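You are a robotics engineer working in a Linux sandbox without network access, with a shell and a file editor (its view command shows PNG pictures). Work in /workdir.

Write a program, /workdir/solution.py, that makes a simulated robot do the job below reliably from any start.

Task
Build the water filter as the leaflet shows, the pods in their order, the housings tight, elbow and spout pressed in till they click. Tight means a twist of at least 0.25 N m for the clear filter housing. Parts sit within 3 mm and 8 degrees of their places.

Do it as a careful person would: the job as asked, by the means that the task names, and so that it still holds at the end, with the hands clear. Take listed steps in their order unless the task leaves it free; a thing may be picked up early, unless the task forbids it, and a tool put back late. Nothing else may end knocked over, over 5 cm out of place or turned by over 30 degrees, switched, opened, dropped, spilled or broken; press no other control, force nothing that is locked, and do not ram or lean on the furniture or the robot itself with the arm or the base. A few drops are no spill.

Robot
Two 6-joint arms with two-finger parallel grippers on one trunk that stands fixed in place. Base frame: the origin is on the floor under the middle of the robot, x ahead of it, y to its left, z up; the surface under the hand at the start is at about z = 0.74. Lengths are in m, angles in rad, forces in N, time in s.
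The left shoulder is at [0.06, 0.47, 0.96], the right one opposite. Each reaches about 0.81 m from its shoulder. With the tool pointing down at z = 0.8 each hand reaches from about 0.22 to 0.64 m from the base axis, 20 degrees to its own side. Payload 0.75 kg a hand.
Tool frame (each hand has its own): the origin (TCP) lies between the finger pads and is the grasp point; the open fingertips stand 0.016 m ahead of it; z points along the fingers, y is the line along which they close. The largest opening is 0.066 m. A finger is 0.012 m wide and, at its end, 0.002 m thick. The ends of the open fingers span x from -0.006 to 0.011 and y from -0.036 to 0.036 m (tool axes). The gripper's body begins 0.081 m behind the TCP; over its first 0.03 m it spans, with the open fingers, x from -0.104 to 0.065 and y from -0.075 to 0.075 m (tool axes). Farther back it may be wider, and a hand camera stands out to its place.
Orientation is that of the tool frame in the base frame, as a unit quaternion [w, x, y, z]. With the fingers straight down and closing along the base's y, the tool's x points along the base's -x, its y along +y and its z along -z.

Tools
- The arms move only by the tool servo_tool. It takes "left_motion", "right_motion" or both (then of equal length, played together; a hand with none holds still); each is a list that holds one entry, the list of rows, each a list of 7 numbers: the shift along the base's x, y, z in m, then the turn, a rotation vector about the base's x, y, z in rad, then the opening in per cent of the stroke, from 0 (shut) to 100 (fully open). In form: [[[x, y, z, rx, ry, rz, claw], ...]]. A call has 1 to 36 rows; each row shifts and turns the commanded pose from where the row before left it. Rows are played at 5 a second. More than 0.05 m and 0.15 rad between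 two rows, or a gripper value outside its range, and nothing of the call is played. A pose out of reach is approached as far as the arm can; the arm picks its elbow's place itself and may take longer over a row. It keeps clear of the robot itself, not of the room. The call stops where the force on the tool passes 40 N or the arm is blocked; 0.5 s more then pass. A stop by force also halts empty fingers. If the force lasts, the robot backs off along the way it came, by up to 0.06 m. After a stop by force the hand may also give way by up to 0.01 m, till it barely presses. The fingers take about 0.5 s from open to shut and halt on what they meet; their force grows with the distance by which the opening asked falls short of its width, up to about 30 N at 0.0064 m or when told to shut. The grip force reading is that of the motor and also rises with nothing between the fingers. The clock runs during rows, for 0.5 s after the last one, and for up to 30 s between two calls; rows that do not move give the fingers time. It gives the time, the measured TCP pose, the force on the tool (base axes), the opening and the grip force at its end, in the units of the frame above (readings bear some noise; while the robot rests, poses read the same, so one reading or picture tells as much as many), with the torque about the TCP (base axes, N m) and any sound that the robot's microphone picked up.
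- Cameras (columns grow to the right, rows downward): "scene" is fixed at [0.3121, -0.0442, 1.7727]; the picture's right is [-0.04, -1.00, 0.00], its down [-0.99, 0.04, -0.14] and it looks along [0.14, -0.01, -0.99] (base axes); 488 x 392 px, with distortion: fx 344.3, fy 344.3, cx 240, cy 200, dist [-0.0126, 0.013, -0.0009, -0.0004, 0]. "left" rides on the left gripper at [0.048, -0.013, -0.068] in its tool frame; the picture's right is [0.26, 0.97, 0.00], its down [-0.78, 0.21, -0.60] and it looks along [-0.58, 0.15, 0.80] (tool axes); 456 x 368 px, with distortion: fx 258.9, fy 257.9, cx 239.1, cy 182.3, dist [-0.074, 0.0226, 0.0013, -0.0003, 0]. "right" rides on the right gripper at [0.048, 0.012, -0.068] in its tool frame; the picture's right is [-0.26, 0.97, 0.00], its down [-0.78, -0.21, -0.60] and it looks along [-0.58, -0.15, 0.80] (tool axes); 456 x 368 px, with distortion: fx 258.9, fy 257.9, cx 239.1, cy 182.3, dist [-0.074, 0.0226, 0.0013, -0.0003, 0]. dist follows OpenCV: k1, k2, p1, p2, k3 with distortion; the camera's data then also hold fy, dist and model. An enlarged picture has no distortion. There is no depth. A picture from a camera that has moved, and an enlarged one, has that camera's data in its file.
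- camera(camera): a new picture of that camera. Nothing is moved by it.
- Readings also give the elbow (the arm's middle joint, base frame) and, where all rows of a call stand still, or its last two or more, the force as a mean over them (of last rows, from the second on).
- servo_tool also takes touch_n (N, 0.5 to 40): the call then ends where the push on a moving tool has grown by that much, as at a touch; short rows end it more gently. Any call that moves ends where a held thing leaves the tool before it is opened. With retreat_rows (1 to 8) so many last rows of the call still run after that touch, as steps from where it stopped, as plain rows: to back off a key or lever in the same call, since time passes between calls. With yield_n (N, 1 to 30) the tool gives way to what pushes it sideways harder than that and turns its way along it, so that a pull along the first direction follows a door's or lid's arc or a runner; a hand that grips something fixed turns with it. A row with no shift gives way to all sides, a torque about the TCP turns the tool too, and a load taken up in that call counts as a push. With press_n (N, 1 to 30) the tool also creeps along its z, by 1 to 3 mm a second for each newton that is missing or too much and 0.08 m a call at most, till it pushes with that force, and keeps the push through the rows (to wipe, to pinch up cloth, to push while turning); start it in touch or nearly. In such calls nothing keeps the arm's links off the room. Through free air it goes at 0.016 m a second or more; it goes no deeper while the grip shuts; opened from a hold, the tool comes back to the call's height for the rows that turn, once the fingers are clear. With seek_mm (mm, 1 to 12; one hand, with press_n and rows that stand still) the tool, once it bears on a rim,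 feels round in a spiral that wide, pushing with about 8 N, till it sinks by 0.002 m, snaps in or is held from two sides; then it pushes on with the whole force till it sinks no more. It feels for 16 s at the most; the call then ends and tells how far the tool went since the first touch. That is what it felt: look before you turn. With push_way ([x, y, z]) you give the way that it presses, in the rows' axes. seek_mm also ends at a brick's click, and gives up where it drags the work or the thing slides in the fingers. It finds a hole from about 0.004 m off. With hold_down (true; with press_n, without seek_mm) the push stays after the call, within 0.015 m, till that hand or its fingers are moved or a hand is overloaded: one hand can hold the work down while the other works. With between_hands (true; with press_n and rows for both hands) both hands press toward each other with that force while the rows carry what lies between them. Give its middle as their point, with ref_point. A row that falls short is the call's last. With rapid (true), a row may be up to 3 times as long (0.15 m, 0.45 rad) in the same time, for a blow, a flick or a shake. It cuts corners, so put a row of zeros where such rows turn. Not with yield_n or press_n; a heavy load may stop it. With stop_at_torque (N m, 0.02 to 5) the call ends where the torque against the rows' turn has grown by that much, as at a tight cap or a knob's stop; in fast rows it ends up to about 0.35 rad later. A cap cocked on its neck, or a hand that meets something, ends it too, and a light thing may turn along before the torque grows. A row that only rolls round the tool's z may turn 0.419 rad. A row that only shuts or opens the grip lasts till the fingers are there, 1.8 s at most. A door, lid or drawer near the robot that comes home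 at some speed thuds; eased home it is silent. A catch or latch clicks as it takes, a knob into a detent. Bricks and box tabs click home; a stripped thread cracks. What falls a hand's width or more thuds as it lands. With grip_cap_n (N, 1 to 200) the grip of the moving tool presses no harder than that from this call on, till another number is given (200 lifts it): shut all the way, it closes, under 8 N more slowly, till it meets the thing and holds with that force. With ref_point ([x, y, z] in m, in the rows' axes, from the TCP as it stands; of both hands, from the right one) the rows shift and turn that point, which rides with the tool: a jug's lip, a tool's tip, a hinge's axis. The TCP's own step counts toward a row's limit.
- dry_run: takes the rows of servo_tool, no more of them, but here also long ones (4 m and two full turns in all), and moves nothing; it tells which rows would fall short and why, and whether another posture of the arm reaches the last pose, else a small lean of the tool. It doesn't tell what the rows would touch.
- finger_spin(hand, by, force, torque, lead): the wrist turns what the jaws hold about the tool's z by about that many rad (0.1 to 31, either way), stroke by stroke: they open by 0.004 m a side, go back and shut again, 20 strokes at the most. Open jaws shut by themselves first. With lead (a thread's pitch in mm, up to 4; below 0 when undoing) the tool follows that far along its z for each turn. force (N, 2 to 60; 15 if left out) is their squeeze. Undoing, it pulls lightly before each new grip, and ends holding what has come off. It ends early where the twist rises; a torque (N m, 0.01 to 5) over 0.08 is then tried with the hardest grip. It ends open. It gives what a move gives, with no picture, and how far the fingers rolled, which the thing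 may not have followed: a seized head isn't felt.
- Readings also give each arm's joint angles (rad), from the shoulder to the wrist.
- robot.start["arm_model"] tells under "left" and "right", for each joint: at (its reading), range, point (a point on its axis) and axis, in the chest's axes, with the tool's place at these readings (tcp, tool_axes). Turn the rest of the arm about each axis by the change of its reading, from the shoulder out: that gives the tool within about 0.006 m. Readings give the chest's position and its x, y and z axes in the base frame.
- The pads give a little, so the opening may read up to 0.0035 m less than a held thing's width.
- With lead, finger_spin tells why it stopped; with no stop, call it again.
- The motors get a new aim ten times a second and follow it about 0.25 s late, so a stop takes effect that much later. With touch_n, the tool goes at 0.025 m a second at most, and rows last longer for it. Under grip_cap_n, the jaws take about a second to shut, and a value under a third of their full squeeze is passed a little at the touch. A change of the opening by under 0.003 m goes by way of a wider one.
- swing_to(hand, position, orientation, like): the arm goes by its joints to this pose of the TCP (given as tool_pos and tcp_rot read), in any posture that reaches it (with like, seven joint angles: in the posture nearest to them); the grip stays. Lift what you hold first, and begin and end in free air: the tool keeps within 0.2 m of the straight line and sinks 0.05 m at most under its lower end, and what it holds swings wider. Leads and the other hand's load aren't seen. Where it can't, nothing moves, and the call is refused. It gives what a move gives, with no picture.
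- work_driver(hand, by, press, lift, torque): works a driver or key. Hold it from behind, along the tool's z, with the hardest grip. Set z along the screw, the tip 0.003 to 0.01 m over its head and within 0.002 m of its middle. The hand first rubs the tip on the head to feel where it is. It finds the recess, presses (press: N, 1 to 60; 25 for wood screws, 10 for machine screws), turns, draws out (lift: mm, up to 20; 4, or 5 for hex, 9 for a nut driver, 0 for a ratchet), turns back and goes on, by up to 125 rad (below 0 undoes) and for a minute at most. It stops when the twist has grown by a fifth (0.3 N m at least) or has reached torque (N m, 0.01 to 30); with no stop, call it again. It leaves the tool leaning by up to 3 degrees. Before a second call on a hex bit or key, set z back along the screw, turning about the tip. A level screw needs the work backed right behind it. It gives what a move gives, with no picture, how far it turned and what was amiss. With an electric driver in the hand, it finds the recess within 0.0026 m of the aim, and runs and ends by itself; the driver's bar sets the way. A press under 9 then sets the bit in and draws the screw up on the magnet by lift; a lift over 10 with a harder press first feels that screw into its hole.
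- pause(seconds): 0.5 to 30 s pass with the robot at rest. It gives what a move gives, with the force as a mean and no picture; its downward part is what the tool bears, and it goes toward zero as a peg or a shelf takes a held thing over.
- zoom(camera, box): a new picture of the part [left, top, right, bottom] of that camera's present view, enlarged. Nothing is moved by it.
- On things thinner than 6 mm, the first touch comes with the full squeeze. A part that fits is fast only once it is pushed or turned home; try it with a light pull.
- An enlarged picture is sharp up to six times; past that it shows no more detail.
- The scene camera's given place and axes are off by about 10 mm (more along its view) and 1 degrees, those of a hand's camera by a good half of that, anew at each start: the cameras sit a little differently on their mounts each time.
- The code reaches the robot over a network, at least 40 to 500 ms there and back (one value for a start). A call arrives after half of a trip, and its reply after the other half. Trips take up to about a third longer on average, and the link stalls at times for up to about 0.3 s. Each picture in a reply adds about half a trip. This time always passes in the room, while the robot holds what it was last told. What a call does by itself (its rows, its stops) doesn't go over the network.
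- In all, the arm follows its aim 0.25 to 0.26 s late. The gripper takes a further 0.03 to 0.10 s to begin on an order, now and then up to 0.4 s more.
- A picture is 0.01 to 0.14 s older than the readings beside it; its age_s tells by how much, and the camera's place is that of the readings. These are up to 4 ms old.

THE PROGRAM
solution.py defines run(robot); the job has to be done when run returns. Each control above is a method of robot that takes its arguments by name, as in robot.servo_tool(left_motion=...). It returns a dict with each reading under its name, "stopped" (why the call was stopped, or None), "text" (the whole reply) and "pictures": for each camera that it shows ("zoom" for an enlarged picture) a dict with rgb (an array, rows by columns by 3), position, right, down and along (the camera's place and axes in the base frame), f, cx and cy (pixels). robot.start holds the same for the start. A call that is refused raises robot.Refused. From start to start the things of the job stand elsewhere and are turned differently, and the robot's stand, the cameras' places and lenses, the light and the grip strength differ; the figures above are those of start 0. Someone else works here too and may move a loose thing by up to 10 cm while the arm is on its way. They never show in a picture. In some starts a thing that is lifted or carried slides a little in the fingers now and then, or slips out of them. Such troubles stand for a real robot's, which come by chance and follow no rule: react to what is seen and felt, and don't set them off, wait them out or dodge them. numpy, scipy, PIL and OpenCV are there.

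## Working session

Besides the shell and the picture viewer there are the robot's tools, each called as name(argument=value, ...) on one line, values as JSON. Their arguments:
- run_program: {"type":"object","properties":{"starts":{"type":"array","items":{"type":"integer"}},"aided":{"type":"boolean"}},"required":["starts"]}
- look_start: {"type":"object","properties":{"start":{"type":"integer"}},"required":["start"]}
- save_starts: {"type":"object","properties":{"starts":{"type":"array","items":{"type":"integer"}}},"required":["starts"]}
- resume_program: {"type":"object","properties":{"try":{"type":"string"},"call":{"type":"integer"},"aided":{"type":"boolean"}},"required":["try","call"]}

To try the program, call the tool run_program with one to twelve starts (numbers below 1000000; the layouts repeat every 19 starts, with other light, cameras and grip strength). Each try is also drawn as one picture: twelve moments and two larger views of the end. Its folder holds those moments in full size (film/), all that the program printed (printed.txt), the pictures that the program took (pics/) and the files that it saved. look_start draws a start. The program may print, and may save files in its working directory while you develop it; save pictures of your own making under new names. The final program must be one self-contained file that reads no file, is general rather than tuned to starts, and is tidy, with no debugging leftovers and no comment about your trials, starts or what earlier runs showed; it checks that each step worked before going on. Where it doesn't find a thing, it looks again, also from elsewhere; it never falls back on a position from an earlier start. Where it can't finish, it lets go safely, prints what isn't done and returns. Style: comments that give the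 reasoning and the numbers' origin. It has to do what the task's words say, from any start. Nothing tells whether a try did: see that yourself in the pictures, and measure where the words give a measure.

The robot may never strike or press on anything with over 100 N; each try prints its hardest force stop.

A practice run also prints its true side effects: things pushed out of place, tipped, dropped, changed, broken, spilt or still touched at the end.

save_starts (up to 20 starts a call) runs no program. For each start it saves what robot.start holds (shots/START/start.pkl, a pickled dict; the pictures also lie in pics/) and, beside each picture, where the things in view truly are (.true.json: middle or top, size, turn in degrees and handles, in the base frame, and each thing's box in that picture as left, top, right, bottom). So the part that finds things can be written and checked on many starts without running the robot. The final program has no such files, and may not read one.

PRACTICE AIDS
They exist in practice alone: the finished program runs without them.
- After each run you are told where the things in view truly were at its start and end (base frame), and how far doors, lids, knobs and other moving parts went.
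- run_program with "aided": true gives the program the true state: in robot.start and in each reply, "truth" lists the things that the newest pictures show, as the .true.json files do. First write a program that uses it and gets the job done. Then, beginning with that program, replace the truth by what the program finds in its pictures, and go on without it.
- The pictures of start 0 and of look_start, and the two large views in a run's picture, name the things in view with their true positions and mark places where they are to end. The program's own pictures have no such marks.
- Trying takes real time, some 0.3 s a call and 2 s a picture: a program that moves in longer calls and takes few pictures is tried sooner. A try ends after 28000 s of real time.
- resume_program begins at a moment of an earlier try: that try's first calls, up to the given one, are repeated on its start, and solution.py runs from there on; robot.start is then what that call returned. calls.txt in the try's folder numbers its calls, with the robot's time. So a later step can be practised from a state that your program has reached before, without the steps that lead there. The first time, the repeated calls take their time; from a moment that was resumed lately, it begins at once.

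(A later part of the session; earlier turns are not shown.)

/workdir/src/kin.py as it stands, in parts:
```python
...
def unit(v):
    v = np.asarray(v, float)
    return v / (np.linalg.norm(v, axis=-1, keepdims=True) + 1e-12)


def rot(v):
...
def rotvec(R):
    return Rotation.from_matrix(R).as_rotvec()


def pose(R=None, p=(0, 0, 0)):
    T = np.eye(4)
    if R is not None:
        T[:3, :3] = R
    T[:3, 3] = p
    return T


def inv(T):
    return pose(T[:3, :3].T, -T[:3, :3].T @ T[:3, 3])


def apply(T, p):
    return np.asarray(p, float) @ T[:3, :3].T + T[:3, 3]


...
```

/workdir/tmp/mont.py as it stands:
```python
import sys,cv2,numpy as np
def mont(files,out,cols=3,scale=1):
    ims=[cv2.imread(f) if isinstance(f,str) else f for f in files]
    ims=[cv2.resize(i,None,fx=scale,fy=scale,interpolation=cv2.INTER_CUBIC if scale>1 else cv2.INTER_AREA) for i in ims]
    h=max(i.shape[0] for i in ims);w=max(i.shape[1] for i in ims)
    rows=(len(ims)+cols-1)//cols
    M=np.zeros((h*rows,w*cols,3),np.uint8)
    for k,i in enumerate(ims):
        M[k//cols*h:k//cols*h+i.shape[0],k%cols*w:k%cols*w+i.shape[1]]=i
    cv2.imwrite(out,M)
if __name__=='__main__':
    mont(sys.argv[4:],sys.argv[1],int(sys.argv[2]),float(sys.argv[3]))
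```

run_program(starts=[0,11,16], aided=true)

```text
start 0: the program ran to its end; ended at 260 s after 171 calls; force stops 0; side effects: none; picture: runs/004_start0/film.png
truly, at the start (base frame, m): red sealing ring middle [0.34, 0.17, 0.762], turned -90.0 degrees; steel core tube middle [0.48, -0.265, 0.809], turned -90.0 degrees; blue end cap middle [0.408, 0.05, 0.76], turned -2.0 degrees; red sealing ring middle [0.34, 0.08, 0.762], turned -90.0 degrees; steel core tube middle [0.533, -0.265, 0.809], turned -90.0 degrees; blue end cap middle [0.661, -0.091, 0.748], turned 107.0 degrees; red sealing ring middle [0.34, -0.01, 0.762], turned -90.0 degrees; steel core tube middle [0.586, -0.265, 0.809], turned -90.0 degrees; blue end cap middle [0.422, 0.187, 0.76], turned -47.0 degrees; white cartridge middle [0.454, -0.207, 0.792], turned -115.0 degrees; black cartridge middle [0.651, -0.282, 0.78], turned -22.0 degrees; orange mineral pod middle [0.415, -0.039, 0.762], turned -53.0 degrees; green mineral pod middle [0.411, -0.136, 0.762], turned 149.0 degrees; yellow mineral pod middle [0.401, -0.272, 0.762], turned 3.0 degrees; purple mineral pod middle [0.32, -0.266, 0.762], turned -38.0 degrees; clear filter housing middle [0.709, 0.08, 0.796], turned -21.0 degrees
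truly, at the end (base frame, m): red sealing ring middle [0.34, 0.17, 0.762], turned -90.0 degrees; steel core tube middle [0.48, -0.265, 0.809], turned -90.0 degrees; blue end cap middle [0.408, 0.05, 0.76], turned -2.0 degrees; red sealing ring middle [0.34, 0.08, 0.762], turned -90.0 degrees; steel core tube middle [0.533, -0.265, 0.809], turned -90.0 degrees; blue end cap middle [0.661, -0.091, 0.748], turned 107.0 degrees; red sealing ring middle [0.34, -0.01, 0.762], turned -90.0 degrees; steel core tube middle [0.586, -0.265, 0.809], turned -90.0 degrees; blue end cap middle [0.422, 0.187, 0.76], turned -47.0 degrees; white cartridge middle [0.454, -0.207, 0.792], turned -115.0 degrees; black cartridge middle [0.651, -0.282, 0.78], turned -22.0 degrees; orange mineral pod middle [0.415, -0.039, 0.762], turned -53.0 degrees; green mineral pod middle [0.411, -0.136, 0.762], turned 149.0 degrees; yellow mineral pod middle [0.401, -0.272, 0.762], turned 3.0 degrees; purple mineral pod middle [0.32, -0.266, 0.762], turned -38.0 degrees; clear filter housing middle [0.709, 0.08, 0.796], turned -21.0 degrees
8746  0.0549  1.4843 -0.8587] [ 0.0062 -0.0137  0.0194 -0.0221 -0.0377 -0.    ]
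right [ 0.7956  0.0318  1.9496 -0.2     0.8765  0.3795] [ 0.0167  0.0018 -0.0017 -0.0323 -0.0064  0.0377]
right [ 0.6793  0.2521  1.533   0.1015  1.1399 -0.1445] [ 0.0058  0.0088 -0.0115 -0.0227 -0.0101  0.0173]
right [ 0.2823  0.2735  1.5956  0.359   1.0615 -1.4518] [ 0.0024 -0.007   0.0268 -0.0048 -0.0505 -0.0033]
right [0.6863 0.3166 1.4668 0.0563 1.1242 0.3298] [ 0.0153  0.0097 -0.0134 -0.0234 -0.0067  0.0208]
right [ 0.7541  0.4624  1.2686 -0.0263  1.2035 -0.1469] [ 0.0134  0.0032 -0.0077 -0.0246 -0.0143  0.0137]
right [ 0.3467  0.3824  1.3855  0.3012  1.1534 -1.3857] [ 0.001  -0.0365  0.0355 -0.004  -0.0536 -0.0069]
right [ 0.7677  0.2552  1.4207 -0.0136  1.3097  0.2647] [ 0.0131 -0.015   0.0036 -0.019  -0.0047  0.0165]
right [ 0.7497  0.6428  1.0105 -0.0174  1.4675  0.2715] [ 0.001   0.0118 -0.0222 -0.0191  0.0034  0.0117]
right [ 0.5818  0.3188  1.5065  0.1908  1.1736 -0.851 ] [ 0.0038 -0.0268  0.0233 -0.0176 -0.0405  0.0085]
right [ 1.0481  0.29    1.6001 -0.4338  0.9385  1.5766] [ 0.0043 -0.0068 -0.0126  0.0027  0.0117  0.004 ]
right [ 0.9129  0.5713  1.1637 -0.1018  0.978   0.7013] [ 0.0008  0.014  -0.0338 -0.0128  0.0146  0.0063]
right [ 1.0048  0.3768  1.2228 -0.2104  1.3392  1.0105] [ 0.0069 -0.01   -0.0109 -0.0047  0.0142  0.0099]
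right [ 0.6272  0.208   1.6949  0.1145  0.8899 -0.3194] [ 0.0035 -0.0181  0.0148 -0.0273 -0.0295  0.019 ]
right [ 0.3495  0.1766  1.7004  0.2412  0.9242 -1.1043] [ 0.0055 -0.0287  0.0215 -0.0194 -0.0479  0.0074]
right [ 0.5393  0.0263  1.8317  0.4372  0.9232 -0.6412] [ 0.0202 -0.0175  0.0121 -0.0234 -0.0346  0.0268]
right [ 0.5173  0.6566  1.0139  0.0098  1.4014 -0.4117] [ 0.0044 -0.0016  0.0005 -0.0284 -0.0237  0.0171]
right [0.5456 0.2197 1.8409 0.3576 0.5461 0.0958] [ 0.0109 -0.009  -0.0052 -0.0335 -0.0086  0.031 ]
right [ 0.5496  0.755   0.7282  0.1066  1.5531 -0.7474] [ 0.0111 -0.0267  0.0422 -0.0229 -0.0531 -0.0058]
right [ 0.7904  0.6681  0.9876 -0.1166  1.2537  0.9343] [ 0.0055 -0.0136 -0.0172 -0.0106  0.0127  0.0052]
right [ 1.0303  0.6491  1.0386 -0.1106  1.12    0.8956] [-0.0014 -0.0119 -0.0227 -0.0079  0.0169 -0.0034]
right [ 0.8776  0.2488  1.4764 -0.3037  1.2145  0.3434] [ 0.0023 -0.0163  0.0121 -0.0297 -0.0077  0.0203]
right [0.8831 0.1621 1.8864 0.1148 0.4155 0.4683] [ 0.0099 -0.0068 -0.005  -0.0403 -0.0035  0.0443]
right [ 0.6817  0.3788  1.4741 -0.0352  0.9212 -0.2223] [ 0.0043  0.0074 -0.0104 -0.0383 -0.016   0.0285]

start 11: the program ran to its end; ended at 278 s after 171 calls; force stops 0; side effects: none; picture: runs/004_start11/film.png
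truly, at the start (base frame, m): red sealing ring middle [0.34, 0.17, 0.762], turned -90.0 degrees; steel core tube middle [0.48, -0.265, 0.809], turned -90.0 degrees; blue end cap middle [0.656, -0.097, 0.748], turned -52.0 degrees; red sealing ring middle [0.34, 0.08, 0.762], turned -90.0 degrees; steel core tube middle [0.533, -0.265, 0.809], turned -90.0 degrees; blue end cap middle [0.331, -0.098, 0.76], turned -116.0 degrees; red sealing ring middle [0.34, -0.01, 0.762], turned -90.0 degrees; steel core tube middle [0.586, -0.265, 0.809], turned -90.0 degrees; blue end cap middle [0.272, -0.12, 0.754], turned -12.0 degrees; white cartridge middle [0.429, -0.258, 0.792], turned -64.0 degrees; black cartridge middle [0.41, 0.105, 0.792], turned 102.0 degrees; orange mineral pod middle [0.381, -0.187, 0.762], turned 9.0 degrees; green mineral pod middle [0.439, -0.03, 0.762], turned -15.0 degrees; yellow mineral pod middle [0.305, -0.34, 0.762], turned -164.0 degrees; purple mineral pod middle [0.399, -0.102, 0.762], turned -21.0 degrees; clear filter housing middle [0.615, 0.275, 0.808], turned -170.0 degrees
truly, at the end (base frame, m): red sealing ring middle [0.34, 0.17, 0.762], turned -90.0 degrees; steel core tube middle [0.48, -0.265, 0.809], turned -90.0 degrees; blue end cap middle [0.656, -0.097, 0.748], turned -52.0 degrees; red sealing ring middle [0.34, 0.08, 0.762], turned -90.0 degrees; steel core tube middle [0.533, -0.265, 0.809], turned -90.0 degrees; blue end cap middle [0.331, -0.098, 0.76], turned -116.0 degrees; red sealing ring middle [0.34, -0.01, 0.762], turned -90.0 degrees; steel core tube middle [0.586, -0.265, 0.809], turned -90.0 degrees; blue end cap middle [0.272, -0.12, 0.754], turned -12.0 degrees; white cartridge middle [0.429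, -0.258, 0.792], turned -64.0 degrees; black cartridge middle [0.41, 0.105, 0.792], turned 102.0 degrees; orange mineral pod middle [0.381, -0.187, 0.762], turned 9.0 degrees; green mineral pod middle [0.439, -0.03, 0.762], turned -15.0 degrees; yellow mineral pod middle [0.305, -0.34, 0.762], turned -164.0 degrees; purple mineral pod middle [0.399, -0.102, 0.762], turned -21.0 degrees; clear filter housing middle [0.615, 0.275, 0.808], turned -170.0 degrees
8746  0.0549  1.4843 -0.8587] [ 0.0088 -0.0203  0.0287 -0.0223 -0.0351 -0.0019]
right [ 0.7956  0.0318  1.9496 -0.2     0.8765  0.3795] [ 0.0148 -0.0058  0.0047 -0.0275 -0.0046  0.0335]
right [ 0.6793  0.2521  1.533   0.1015  1.1399 -0.1445] [ 0.005   0.0067 -0.0129 -0.0244 -0.003   0.0143]
right [ 0.2823  0.2735  1.5956  0.359   1.0615 -1.4518] [ 0.0023 -0.015   0.0335 -0.0116 -0.0464 -0.0028]
right [0.6863 0.3166 1.4668 0.0563 1.1242 0.3298] [ 0.008   0.0092 -0.0182 -0.014   0.0034  0.0103]
right [ 0.7541  0.4624  1.2686 -0.0263  1.2035 -0.1469] [ 0.0112  0.0016 -0.0068 -0.0248 -0.0119  0.0067]
right [ 0.3467  0.3824  1.3855  0.3012  1.1534 -1.3857] [ 0.0029 -0.0398  0.0349 -0.011  -0.0469 -0.0017]
right [ 0.7677  0.2552  1.4207 -0.0136  1.3097  0.2647] [ 0.007  -0.0132  0.0005 -0.0157  0.0058  0.0116]
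right [ 0.7497  0.6428  1.0105 -0.0174  1.4675  0.2715] [ 0.0007  0.0044 -0.0171 -0.0156  0.0067  0.0062]
right [ 0.5818  0.3188  1.5065  0.1908  1.1736 -0.851 ] [ 0.0039 -0.0323  0.0288 -0.0186 -0.0391  0.0056]
right [ 1.0481  0.29    1.6001 -0.4338  0.9385  1.5766] [ 0.001  -0.0139 -0.004   0.009   0.0031  0.0002]
right [ 0.9129  0.5713  1.1637 -0.1018  0.978   0.7013] [-0.0007  0.0011 -0.0157 -0.0108  0.0091  0.0079]
right [ 1.0048  0.3768  1.2228 -0.2104  1.3392  1.0105] [ 0.0066 -0.0175 -0.0041 -0.0066  0.0113  0.0085]
right [ 0.6272  0.208   1.6949  0.1145  0.8899 -0.3194] [ 0.0057 -0.0175  0.0092 -0.0267 -0.0177  0.0156]
right [ 0.3495  0.1766  1.7004  0.2412  0.9242 -1.1043] [ 0.0068 -0.024   0.0128 -0.0209 -0.0375  0.011 ]
right [ 0.5393  0.0263  1.8317  0.4372  0.9232 -0.6412] [ 0.0114 -0.0194  0.0135 -0.0187 -0.024   0.0168]
right [ 0.5173  0.6566  1.0139  0.0098  1.4014 -0.4117] [ 0.0043 -0.0091  0.0068 -0.0276 -0.0202  0.0102]
right [0.5456 0.2197 1.8409 0.3576 0.5461 0.0958] [ 0.0075 -0.011  -0.0022 -0.0248 -0.002   0.0236]
right [ 0.5496  0.755   0.7282  0.1066  1.5531 -0.7474] [ 0.0109 -0.0245  0.0373 -0.0297 -0.042  -0.0025]
right [ 0.7904  0.6681  0.9876 -0.1166  1.2537  0.9343] [ 0.0018 -0.0184 -0.0095 -0.0033  0.0099  0.0022]
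right [ 1.0303  0.6491  1.0386 -0.1106  1.12    0.8956] [-0.0035 -0.0215  0.0003 -0.0022 -0.0037 -0.0053]
right [ 0.8776  0.2488  1.4764 -0.3037  1.2145  0.3434] [ 0.001  -0.0178  0.0154 -0.0259 -0.0086  0.0132]
right [0.8831 0.1621 1.8864 0.1148 0.4155 0.4683] [ 0.0053 -0.0108 -0.0016 -0.023   0.0006  0.0266]
right [ 0.6817  0.3788  1.4741 -0.0352  0.9212 -0.2223] [ 0.0012  0.0003 -0.0029 -0.0304 -0.0127  0.0133]

start 16: the program ran to its end; ended at 262 s after 171 calls; force stops 0; side effects: none; picture: runs/004_start16/film.png
truly, at the start (base frame, m): red sealing ring middle [0.34, 0.17, 0.762], turned -90.0 degrees; steel core tube middle [0.48, -0.265, 0.809], turned -90.0 degrees; blue end cap middle [0.281, -0.146, 0.756], turned 38.0 degrees; red sealing ring middle [0.34, 0.08, 0.762], turned -90.0 degrees; steel core tube middle [0.533, -0.265, 0.809], turned -90.0 degrees; blue end cap middle [0.271, 0.101, 0.748], turned -32.0 degrees; red sealing ring middle [0.34, -0.01, 0.762], turned -90.0 degrees; steel core tube middle [0.586, -0.265, 0.809], turned -90.0 degrees; blue end cap middle [0.426, 0.153, 0.76], turned -122.0 degrees; white cartridge middle [0.352, -0.239, 0.792], turned -150.0 degrees; black cartridge middle [0.647, -0.265, 0.78], turned 7.0 degrees; orange mineral pod middle [0.647, -0.124, 0.75], turned 96.0 degrees; green mineral pod middle [0.277, -0.249, 0.757], turned 31.0 degrees; yellow mineral pod middle [0.351, -0.101, 0.762], turned 177.0 degrees; purple mineral pod middle [0.276, 0.007, 0.757], turned 79.0 degrees; clear filter housing middle [0.471, 0.226, 0.808], turned 18.0 degrees
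truly, at the end (base frame, m): red sealing ring middle [0.34, 0.17, 0.762], turned -90.0 degrees; steel core tube middle [0.48, -0.265, 0.809], turned -90.0 degrees; blue end cap middle [0.281, -0.146, 0.756], turned 38.0 degrees; red sealing ring middle [0.34, 0.08, 0.762], turned -90.0 degrees; steel core tube middle [0.533, -0.265, 0.809], turned -90.0 degrees; blue end cap middle [0.271, 0.101, 0.748], turned -32.0 degrees; red sealing ring middle [0.34, -0.01, 0.762], turned -90.0 degrees; steel core tube middle [0.586, -0.265, 0.809], turned -90.0 degrees; blue end cap middle [0.426, 0.153, 0.76], turned -122.0 degrees; white cartridge middle [0.352, -0.239, 0.792], turned -150.0 degrees; black cartridge middle [0.647, -0.265, 0.78], turned 7.0 degrees; orange mineral pod middle [0.647, -0.124, 0.75], turned 96.0 degrees; green mineral pod middle [0.277, -0.249, 0.757], turned 31.0 degrees; yellow mineral pod middle [0.351, -0.101, 0.762], turned 177.0 degrees; purple mineral pod middle [0.276, 0.007, 0.757], turned 79.0 degrees; clear filter housing middle [0.471, 0.226, 0.808], turned 18.0 degrees
8746  0.0549  1.4843 -0.8587] [ 0.008  -0.012   0.0174 -0.0223 -0.0359 -0.0043]
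right [ 0.7956  0.0318  1.9496 -0.2     0.8765  0.3795] [ 0.0162 -0.0063  0.0038 -0.0337 -0.0082  0.0405]
right [ 0.6793  0.2521  1.533   0.1015  1.1399 -0.1445] [ 0.0051  0.0074 -0.0156 -0.0257 -0.007   0.0163]
right [ 0.2823  0.2735  1.5956  0.359   1.0615 -1.4518] [ 0.0028 -0.0088  0.0259 -0.0026 -0.0519 -0.0086]
right [0.6863 0.3166 1.4668 0.0563 1.1242 0.3298] [ 0.0123  0.0064 -0.0107 -0.0207 -0.0087  0.0175]
right [ 0.7541  0.4624  1.2686 -0.0263  1.2035 -0.1469] [ 0.016   0.0003 -0.0025 -0.0315 -0.0129  0.0121]
right [ 0.3467  0.3824  1.3855  0.3012  1.1534 -1.3857] [ 0.0014 -0.0366  0.0272 -0.0095 -0.0474 -0.0021]
right [ 0.7677  0.2552  1.4207 -0.0136  1.3097  0.2647] [ 0.0134 -0.0178  0.0049 -0.019  -0.0091  0.0185]
right [ 0.7497  0.6428  1.0105 -0.0174  1.4675  0.2715] [ 0.003   0.0062 -0.0171 -0.0219 -0.0001  0.0184]
right [ 0.5818  0.3188  1.5065  0.1908  1.1736 -0.851 ] [ 0.0053 -0.0303  0.0228 -0.0204 -0.036   0.0089]
right [ 1.0481  0.29    1.6001 -0.4338  0.9385  1.5766] [ 0.0062 -0.0046 -0.0176  0.0022  0.0136  0.0093]
right [ 0.9129  0.5713  1.1637 -0.1018  0.978   0.7013] [ 0.0006  0.0154 -0.0353 -0.0108  0.0165  0.006 ]
right [ 1.0048  0.3768  1.2228 -0.2104  1.3392  1.0105] [ 0.0117 -0.0195 -0.0007 -0.0134  0.009   0.0121]
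right [ 0.6272  0.208   1.6949  0.1145  0.8899 -0.3194] [ 0.0023 -0.0159  0.0031 -0.0237 -0.0163  0.0102]
right [ 0.3495  0.1766  1.7004  0.2412  0.9242 -1.1043] [ 0.0055 -0.0298  0.016  -0.0157 -0.0482  0.0076]
right [ 0.5393  0.0263  1.8317  0.4372  0.9232 -0.6412] [ 0.0201 -0.0178  0.0132 -0.0264 -0.0345  0.0268]
right [ 0.5173  0.6566  1.0139  0.0098  1.4014 -0.4117] [ 0.0024  0.0022 -0.0092 -0.0231 -0.0158  0.0162]
right [0.5456 0.2197 1.8409 0.3576 0.5461 0.0958] [ 0.0147 -0.0104 -0.007  -0.0404 -0.0069  0.0449]
right [ 0.5496  0.755   0.7282  0.1066  1.5531 -0.7474] [ 0.0136 -0.0197  0.0254 -0.0278 -0.0366 -0.0007]
right [ 0.7904  0.6681  0.9876 -0.1166  1.2537  0.9343] [ 0.007  -0.0106 -0.0248 -0.0132  0.0143  0.0107]
right [ 1.0303  0.6491  1.0386 -0.1106  1.12    0.8956] [ 0.002  -0.0126 -0.0271 -0.0112  0.0169 -0.0033]
right [ 0.8776  0.2488  1.4764 -0.3037  1.2145  0.3434] [-0.0001 -0.0154  0.006  -0.0257 -0.0021  0.0129]
right [0.8831 0.1621 1.8864 0.1148 0.4155 0.4683] [ 0.006  -0.0127 -0.0009 -0.0356 -0.0081  0.0419]
right [ 0.6817  0.3788  1.4741 -0.0352  0.9212 -0.2223] [ 0.0075  0.0024 -0.0056 -0.0418 -0.0158  0.0291]
```

```bash
cd /workdir; ls runs
```

```text
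002_start0
003_start0
004_start0
004_start11
004_start16
```

```bash
cd /workdir; cat > tmp/f.py <<'E'
import sys;sys.path.insert(0,'src')
from xarm import *
import matplotlib;matplotlib.use('Agg');import matplotlib.pyplot as plt
E
python3 tmp/f.py; python3 -c "import cv2,scipy,numpy;print(cv2.__version__,scipy.__version__,numpy.__version__)"; pip list 2>/dev/null | head -40; P=runs/004_start0/pics; python3 tmp/mont.py tmp/a.png 4 0.9 $(ls $P/*left.png | sed -n 2,7p) $(ls $P/*right.png | sed -n 2,7p)
```

```text
4.12.0 1.16.1 2.3.5Traceback (most recent call last):
  File "/workdir/tmp/f.py", line 3, in <module>
    import matplotlib;matplotlib.use('Agg');import matplotlib.pyplot as plt
    ^^^^^^^^^^^^^^^^^
ModuleNotFoundError: No module named 'matplotlib'
```

View /workdir/tmp/a.png

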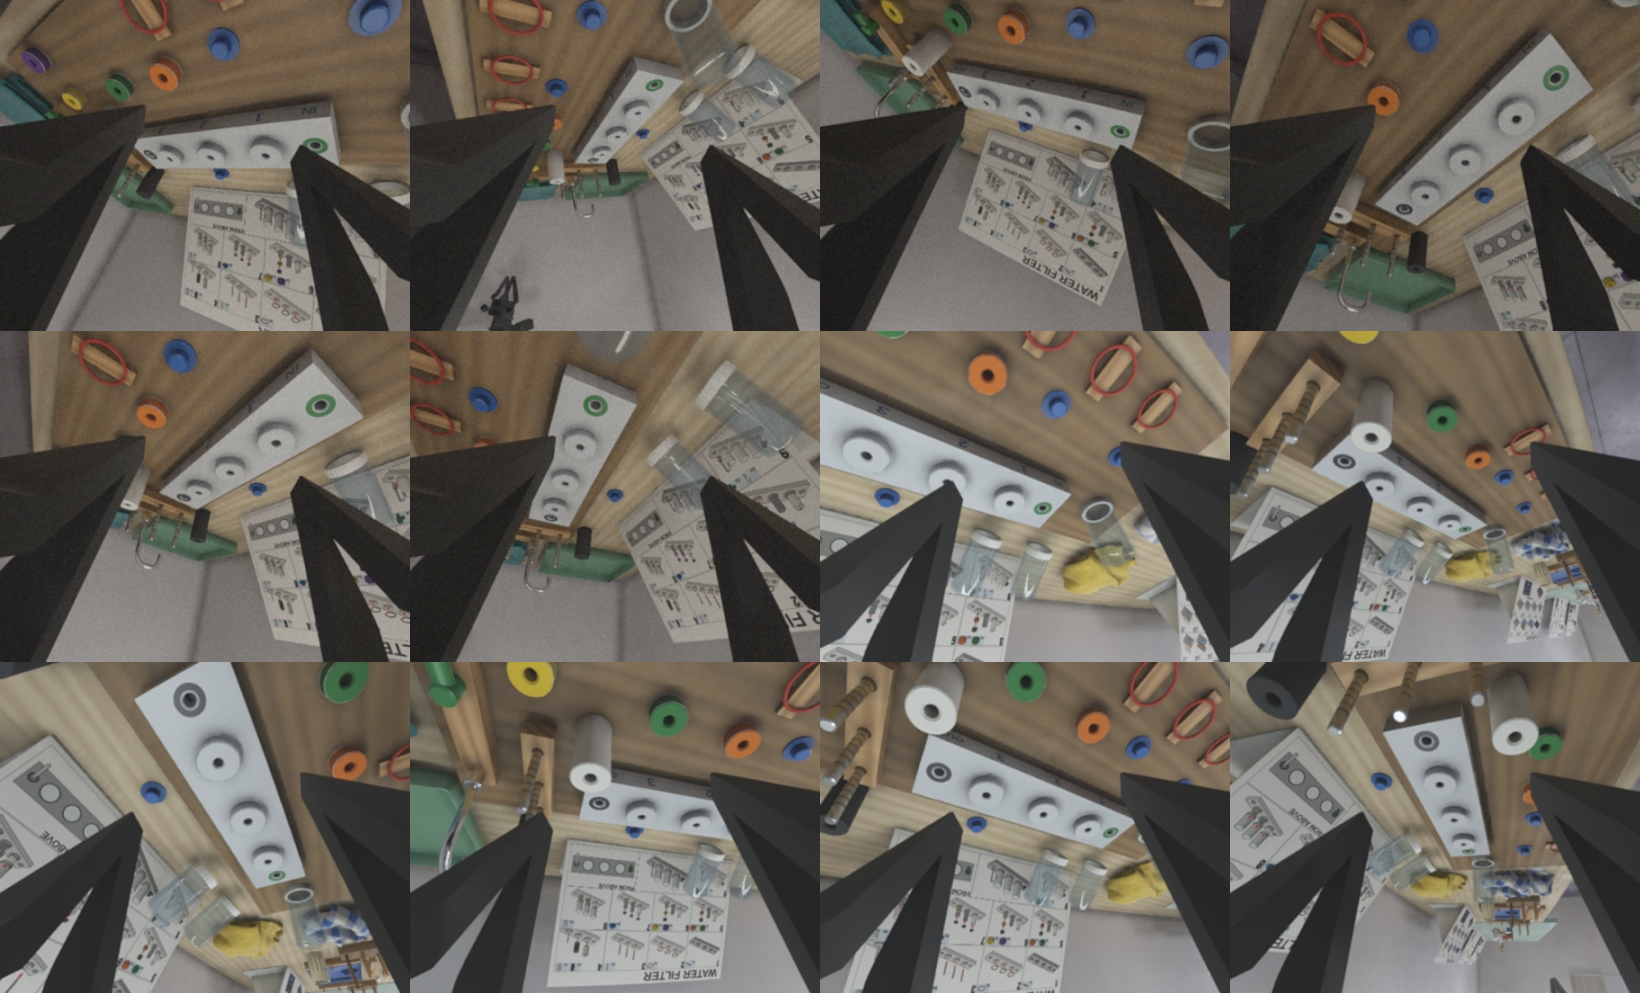

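```bash
cd /workdir; cat > src/vis.py <<'E'
from kin import *
import cv2


class View:
    def __init__(self, pic):
        self.rgb = np.asarray(pic["rgb"], np.uint8)
        self.h, self.w = self.rgb.shape[:2]
        U, _, Vt = np.linalg.svd(np.array([pic["right"], pic["down"], pic["along"]], float).T)
        self.told = pose(U @ Vt, pic["position"])
        self.T = self.told.copy()
        self.f = np.array([pic["f"], pic.get("fy", pic["f"])], float)
        self.c = np.array([pic["cx"], pic["cy"]], float) - 0.5
        self.dist = np.array(pic.get("dist", np.zeros(5)), float)
        self.maps = {}

    def pixels(self, Pc):
        z = np.maximum(Pc[..., 2], 1e-3)
        x, y = Pc[..., 0] / z, Pc[..., 1] / z
        k1, k2, p1, p2, _ = self.dist
        r2 = np.minimum(x * x + y * y, 2.0)
        k = 1 + k1 * r2 + k2 * r2 * r2
        return np.stack([x * k + 2 * p1 * x * y + p2 * (r2 + 2 * x * x),
                         y * k + p1 * (r2 + 2 * y * y) + 2 * p2 * x * y], -1) * self.f + self.c

    def project(self, P):
        return self.pixels(apply(inv(self.T), P))

    def rays(self, uv):
        K = np.array([[self.f[0], 0, self.c[0]], [0, self.f[1], self.c[1]], [0, 0, 1]])
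        uv = np.asarray(uv, float)
        xy = cv2.undistortPoints(uv.reshape(-1, 1, 2), K, self.dist).reshape(uv.shape)
        return unit(np.concatenate([xy, np.ones(uv.shape[:-1] + (1,))], -1) @ self.T[:3, :3].T)

    def on_level(self, uv, z):
        d = self.rays(uv)
        return self.T[:3, 3] + d * ((z - self.T[2, 3]) / d[..., 2:])

    def inside(self, uv, margin=2):
        return (uv[..., 0] > margin) & (uv[..., 0] < self.w - 1 - margin) & (uv[..., 1] > margin) & (uv[..., 1] < self.h - 1 - margin)


def sample(img, uv):
    uv = np.asarray(uv, np.float32)
    flat = uv.reshape(-1, 2)
    n = len(flat)
    cols = 1024
    flat = np.concatenate([flat, np.zeros((-n % cols, 2), np.float32)]).reshape(-1, cols, 2)
    out = cv2.remap(img, flat, None, cv2.INTER_LINEAR, borderMode=cv2.BORDER_REPLICATE)
    return out.reshape((-1,) + img.shape[2:])[:n].reshape(uv.shape[:-1] + img.shape[2:])
E
cat > tmp/g.py <<'E'
import sys;sys.path.insert(0,'src')
from xarm import *
from vis import *
import json
from scipy.optimize import least_squares
def load(f):
    p=json.load(open(f+'.json'));p['rgb']=cv2.imread(f+'.png')[...,::-1];return View(p)
V={i:load(f'runs/002_start0/pics/{i:03d}_zoom') for i in range(5,11)}
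def px(u,v):
    c,r=int(u//537),int(v//431);return 5+r*3+c,np.array([u-c*537,v-r*431])/1.1
known=[((1177,709),[.34,.17,.762]),((1341,702),[.34,.08,.762]),((1506,695),[.34,-.01,.762]),((1553,554),[.415,-.039,.772]),((1144,559),[.422,.187,.768]),((1391,575),[.408,.05,.768]),((214,796),[.401,-.272,.772]),((92,672),[.454,-.207,.832]),((232,598),[.48,-.265,.861]),((222,481),[.533,-.265,.861]),((1298,209),[.586,-.265,.861]),((1304,82),[.651,-.282,.82])]
T0=V[5].told
def setx(x):
    for v in V.values(): v.T=T0@pose(rot(x[:3]),x[3:])
def res(x):
    setx(x);return np.concatenate([V[px(*u)[0]].project(P)-px(*u)[1] for u,P in known]+[x/.015])
s=least_squares(res,np.zeros(6));print(s.x,s.fun);setx(s.x)
def L(u,z):i,p=px(*u);return V[i].on_level(p,z)
for z in(.772,.776,.78,.79):
    print(z,[L(u,z)[:2] for u in((906,85),(909,285),(1018,537),(1031,765),(959,181),(964,653),(569,660),(805,651))])
print([L(u,.752)[:2] for u in((923,296),(1022,779),(161,687),(219,685),(1200,235),(300,810),(1372,366))])
print([L(u,.777)[:2] for u in((160,678),(230,676),(1208,221),(305,803),(1388,353))])
E
python3 tmp/g.py
```

```text
[-0.0102 -0.003   0.0042 -0.0041  0.0015 -0.0052] [ 0.4388 -0.4423  0.6331 -0.3686 -0.1298 -0.2928 -0.0424  0.4487 -1.8322  0.7621  0.5726 -0.2584  0.4435 -0.1164  0.2219  0.0213 -0.7493 -0.2164  0.522  -0.7164 -0.9102
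  0.6655  0.8484  0.345  -0.677  -0.1996  0.2778 -0.2735  0.103  -0.3485]
0.772 [array([0.596 , 0.1467]), array([0.505, 0.147]), array([ 0.5959, -0.2073]), array([ 0.5049, -0.2068]), array([0.5511, 0.1239]), array([ 0.5503, -0.1834]), array([ 0.5541, -0.0295]), array([ 0.5538, -0.1216])]
0.776 [array([0.5949, 0.146 ]), array([0.5042, 0.1463]), array([ 0.5947, -0.2066]), array([ 0.5041, -0.2061]), array([0.5502, 0.1232]), array([ 0.5494, -0.1829]), array([ 0.5531, -0.0295]), array([ 0.5528, -0.1212])]
0.78 [array([0.5938, 0.1452]), array([0.5035, 0.1455]), array([ 0.5936, -0.206 ]), array([ 0.5033, -0.2054]), array([0.5492, 0.1226]), array([ 0.5484, -0.1823]), array([ 0.5522, -0.0295]), array([ 0.5518, -0.1209])]
0.79 [array([0.5909, 0.1434]), array([0.5015, 0.1437]), array([ 0.5908, -0.2043]), array([ 0.5014, -0.2038]), array([0.5468, 0.1209]), array([ 0.546 , -0.1809]), array([ 0.5497, -0.0297]), array([ 0.5494, -0.1201])]
[array([0.5036, 0.1445]), array([ 0.5033, -0.2062]), array([ 0.4573, -0.2543]), array([ 0.4571, -0.2827]), array([ 0.6095, -0.2495]), array([ 0.3942, -0.3176]), array([ 0.5491, -0.3187])]
[array([ 0.4581, -0.2489]), array([ 0.4577, -0.2823]), array([ 0.608 , -0.2482]), array([ 0.3954, -0.3135]), array([ 0.5485, -0.319 ])]
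```

```bash
cd /workdir; cat > tmp/ba.py <<'E'
import sys;sys.path.insert(0,'src');sys.path.insert(0,'tmp')
from xarm import *
from vis import *
from mont import mont
from scipy.optimize import least_squares
def circle(c,r,n):
    a=np.arange(n)*2*np.pi/n;d=np.c_[np.cos(a),np.sin(a),0*a]
    return np.array(c)+r*d,np.cross(Z,d),d
def line(a,b,out,n):
    a,b=np.array(a),np.array(b);t=(np.arange(n)[:,None]+.5)/n
    return a+(b-a)*t,np.tile(unit(b-a),(n,1)),np.tile(out,(n,1))
G0=np.array([.55,-.03,.777,.045,.175,.153,.014,.789,.09,.0065,.0225,.0195,.028,.024])
def model(g,things):
    x,y,z,w,l,po,pr,bz,sp,hr,br,podr,ro,ri=g
    L=[];S=[]
    def add(c,s):L.append(c);S.extend([s]*len(c[0]))
    for s in(1,-1):
        add(line([x+s*w,y-l,z],[x+s*w,y+l,z],s*X,40),0);add(line([x-w,y+s*l,z],[x+w,y+s*l,z],s*Y,14),0)
        add(circle([x,y+s*po,z],pr,20),1)
    for k in(-1,0,1):add(circle([x,y+k*sp,bz],hr,12),1)
    for t in things:
        if 'ring' in t['name']:add(circle(t['centre'],ro,20),2);add(circle(t['centre'],ri,20),3)
    return [np.concatenate([c[i] for c in L]) for i in range(3)]+[np.array(S)]
def maps(v):
    f=cv2.GaussianBlur(v.rgb.astype(np.float32),(0,0),.8)
    b=f[...,2];r=2*(f[...,0]-1.7*f[...,1]+.6*f[...,2])
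    dark=cv2.dilate((cv2.GaussianBlur(f.max(2),(0,0),1.5)<55).astype(np.uint8),np.ones((1,1)))
    dark=cv2.dilate(cv2.morphologyEx(dark,cv2.MORPH_OPEN,np.ones((13,13))),np.ones((13,13)))
    return np.dstack([b,-b,r,-r]),dark.astype(np.float32)
def normals(v,P,Tn,O):
    u=v.project(P);t=unit(v.project(P+1e-4*Tn)-u);n=np.c_[t[:,1],-t[:,0]]
    return u,n*np.sign(np.sum(n*(v.project(P+1e-4*O)-u),1))[:,None]
def edges(v,M,R):
    P,Tn,O,S=M;u,n=normals(v,P,Tn,O);s=np.arange(-R-2,R+2.1,.5)
    pr=sample(v.F,u[:,None]+s[None,:,None]*n[:,None])[np.arange(len(P)),:,S]
    g=(pr[:,:-2]-pr[:,2:]);s=s[1:-1]
    pk=(g[:,1:-1]>=g[:,:-2])&(g[:,1:-1]>=g[:,2:])
    k=np.argmax(np.minimum(g[:,1:-1],12)*pk*np.exp(-.5*(s[1:-1]/R)**2),1)+1;i=np.arange(len(P))
    a,b,c=g[i,k-1],g[i,k],g[i,k+1];d=s[k]+.5*np.clip(.5*(a-c)/np.minimum(a-2*b+c,-1e-6),-1,1)
    tg=u+d[:,None]*n
    ok=(b>4)&v.inside(tg,4)&(sample(v.dark,tg)<.1)&(np.abs(d)<R+.5)
    return tg,n,ok
def locate(v,M):
    v.F,v.dark=maps(v);P,Tn,O,S=M
    B=cv2.GaussianBlur(v.F,(0,0),1.5);gx=cv2.Sobel(B,-1,1,0)/8;gy=cv2.Sobel(B,-1,0,1)/8
    m=np.hypot(gx,gy)+4;gx/=m;gy/=m;gx*=1-v.dark[...,None];gy*=1-v.dark[...,None]
    for a in(gx,gy):a[0]=a[-1]=0;a[:,0]=a[:,-1]=0
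    u,n=normals(v,P,Tn,O);Pc=apply(inv(v.T),P)[::2]
    a=np.arange(-.12,.121,.01);rv=np.array(np.meshgrid(a,a,a[::3])).reshape(3,-1).T
    U=v.pixels(np.einsum('kij,nj->kni',Rotation.from_rotvec(rv).as_matrix(),Pc));i=np.arange(len(Pc))
    sc=-(sample(gx,U)[:,i,S[::2]]*n[::2,0]+sample(gy,U)[:,i,S[::2]]*n[::2,1]).sum(1)
    v.T=v.T@pose(rot(-rv[sc.argmax()]))
    for R in(8,6,4,3,2,2):
        tg,n,ok=edges(v,M,R);Pc=apply(inv(v.T),P)[ok]
        if ok.sum()<30:return None
        s=least_squares(lambda x:np.r_[np.sum((v.pixels(Pc@rot(x[:3]).T+x[3:])-tg[ok])*n[ok],1),x/.05],np.zeros(6),loss='cauchy',f_scale=R/5)
        v.T=v.T@inv(pose(rot(s.x[:3]),s.x[3:]))
    v.obs=(tg,n,ok);v.good=(np.abs(s.fun[:-6])<.7).sum();v.med=np.median(np.abs(s.fun[:-6]));return v
if __name__=='__main__':
  VS=[];g=G0.copy();ims=[]
  for st in(0,11,16):
    o=pickle.load(open(f'runs/004_start{st}/out.pkl','rb'));th=o['start']['truth'];th=th['things'] if isinstance(th,dict) else th
    M=model(g,th)
    for h,qc,q,pic,r in o['pics']:
        v=locate(View(pic),M)
        if v and v.good>80:
            v.meta=(st,h,qc,q);VS.append(v)
  print(len(VS),np.median([v.med for v in VS]))
  for it in range(4):
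    H=np.eye(len(g))/.003**2;b=np.zeros(len(g));M=model(g,th);Ms=[model(g+1e-5*e,th)[0] for e in np.eye(len(g))];keep=[]
    for v in VS:
        tg,n,ok=v.obs=edges(v,M,2)
        f=lambda P,T:np.sum((v.pixels(apply(inv(T),P[ok]))-tg[ok])*n[ok],1)
        r=f(M[0],v.T);w=1/(1+(r/.4)**2)/.3**2
        A=np.array([(f(M[0],v.T@pose(rot(e[:3]),e[3:]))-r)/1e-5 for e in np.eye(6)*1e-5]).T
        B=np.array([(f(P,v.T)-r)/1e-5 for P in Ms]).T
        v.info=A.T*w@A
        K=np.linalg.solve(v.info,A.T*w);Bp=B-A@K@B;rp=r-A@K@r
        H+=Bp.T*w@Bp;b+=Bp.T*w@rp;keep.append((K,r,B));v.med=np.median(np.abs(r))
    d=-np.linalg.solve(H,b);g+=d
    for v,(K,r,B) in zip(VS,keep):
        e=-K@(r+B@d);v.T=v.T@pose(rot(e[:3]),e[3:])
    print(np.round(g*1000,2),np.median([v.med for v in VS]))
  pickle.dump([(v.meta,v.told,v.T,v.info,v.good,v.med) for v in VS],open('tmp/cal.pkl','wb'))
  for v in VS[:24]:
    print(v.meta[:2],v.meta[3].round(2),(v.T[:3,3]-v.told[:3,3]).round(4)*1e3,np.degrees(rotvec(v.T[:3,:3]@v.told[:3,:3].T)).round(2),v.good,round(v.med,2))
E
time python3 tmp/ba.py
```

```text
154 0.23440478308770557
[548.59 -30.08 780.65  45.32 175.45 152.39  14.58 793.53  90.14   5.31  22.5   19.5   28.13  23.39] 0.23669056966195318
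[548.26 -30.1  781.38  45.38 175.51 152.28  14.7  794.27  90.16   5.16  22.5   19.5   28.16  23.27] 0.13023791834148782
[548.13 -30.1  781.63  45.39 175.51 152.24  14.73 794.51  90.16   5.11  22.5   19.5   28.18  23.21] 0.11941798589623427
[548.07 -30.1  781.7   45.39 175.5  152.23  14.73 794.57  90.15   5.1   22.5   19.5   28.2   23.18] 0.11598081513828382
(0, 'left') [-0.71  0.17  1.86 -0.38  0.71  0.22] [-3.1  0.4  1.1] [ 0.66  0.12 -1.04] 152 0.13
(0, 'left') [-0.4  -0.28  2.22 -0.39  0.67  1.24] [-1.9  2.  -0.8] [ 0.59  0.3  -1.04] 207 0.21
(0, 'left') [-0.91 -0.05  2.05  0.01  0.47 -0.6 ] [-2.8 -1.6 -0.1] [ 1.24 -0.02 -0.64] 147 0.12
(0, 'left') [-0.82  0.72  0.73 -0.01  1.64  0.27] [-2.8  0.9  2.5] [ 0.79  0.36 -1.03] 170 0.11
(0, 'left') [-0.62  0.27  1.62 -0.34  0.92  0.7 ] [-4.   1.4  1.3] [ 0.66  0.04 -0.95] 168 0.15
(0, 'left') [-0.39  0.52  1.11 -0.23  1.3   1.03] [-2.   1.9  1.1] [ 0.4   0.35 -1.14] 147 0.13
(0, 'left') [-0.39 -0.15  1.98 -0.39  0.94  0.77] [-4.8  0.2  0.9] [ 0.61 -0.   -0.96] 193 0.16
(0, 'left') [-0.64  0.34  1.46 -0.22  1.07  0.44] [-3.1  1.   1.7] [ 0.65  0.23 -1.05] 166 0.08
(0, 'left') [-0.29  0.06  1.96 -0.59  0.78  1.08] [-5.1 -0.2  1.2] [ 0.49 -0.1  -0.9 ] 145 0.26
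(0, 'left') [-0.83  0.69  0.72 -0.    1.72 -0.5 ] [-2.1 -1.7  2.2] [ 0.77  0.5  -1.06] 85 0.1
(0, 'left') [-0.9   0.33  1.43  0.03  0.98 -0.52] [-2.7 -1.5  1.3] [ 1.12  0.23 -0.81] 119 0.09
(0, 'left') [-0.81  0.13  1.97 -0.27  0.48 -0.01] [-2.9 -0.3  0.9] [ 0.95  0.16 -0.9 ] 139 0.12
(0, 'left') [-0.77  0.77  0.85 -0.02  1.29 -0.04] [-2.5  0.2  2.3] [ 0.78  0.47 -1.05] 89 0.11
(0, 'left') [-0.55 -0.02  2.1  -0.78  0.77  0.79] [-3.2  0.4  1.8] [ 0.31 -0.02 -1.1 ] 177 0.2
(0, 'left') [-0.5   0.38  1.52 -0.52  0.92  0.4 ] [-3.1 -0.2  2.6] [ 0.54  0.12 -1.11] 109 0.08
(0, 'left') [-0.57  0.11  1.77 -0.29  0.88  0.73] [-4.   1.4  0.8] [ 0.7   0.1  -0.94] 184 0.13
(0, 'left') [-0.8   0.27  1.38 -0.03  1.35  0.72] [-1.9  2.8  1.3] [ 0.7   0.31 -1.03] 202 0.11
(0, 'left') [-0.43  0.5   1.05 -0.22  1.46  1.28] [-1.2  3.   1.1] [ 0.29  0.33 -1.15] 194 0.12
(0, 'left') [-0.89  0.28  1.46 -0.04  1.17  0.09] [-2.5  1.3  1.5] [ 0.88  0.29 -1.02] 190 0.13
(0, 'left') [-0.67  0.62  0.88 -0.08  1.44  0.41] [-3.   0.8  1.9] [ 0.77  0.26 -1.06] 134 0.09
(0, 'left') [-0.39  0.24  1.52 -0.41  1.17  0.99] [-2.4  1.5  1.6] [ 0.34  0.24 -1.13] 189 0.12
(0, 'left') [-0.4   0.19  1.64 -0.42  1.11  0.72] [-2.9  0.8  2. ] [ 0.36  0.24 -1.12] 185 0.13
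(0, 'left') [-0.57  0.41  1.47 -0.2   0.87  0.79] [-3.1  1.7  0.6] [ 0.76  0.17 -0.98] 130 0.13
(0, 'left') [-0.8  -0.08  2.02  0.02  0.77 -0.48] [-2.3 -0.5  0.7] [ 0.96  0.28 -0.89] 116 0.14
real	0m36.168s
user	0m35.935s
sys	0m3.933s
```

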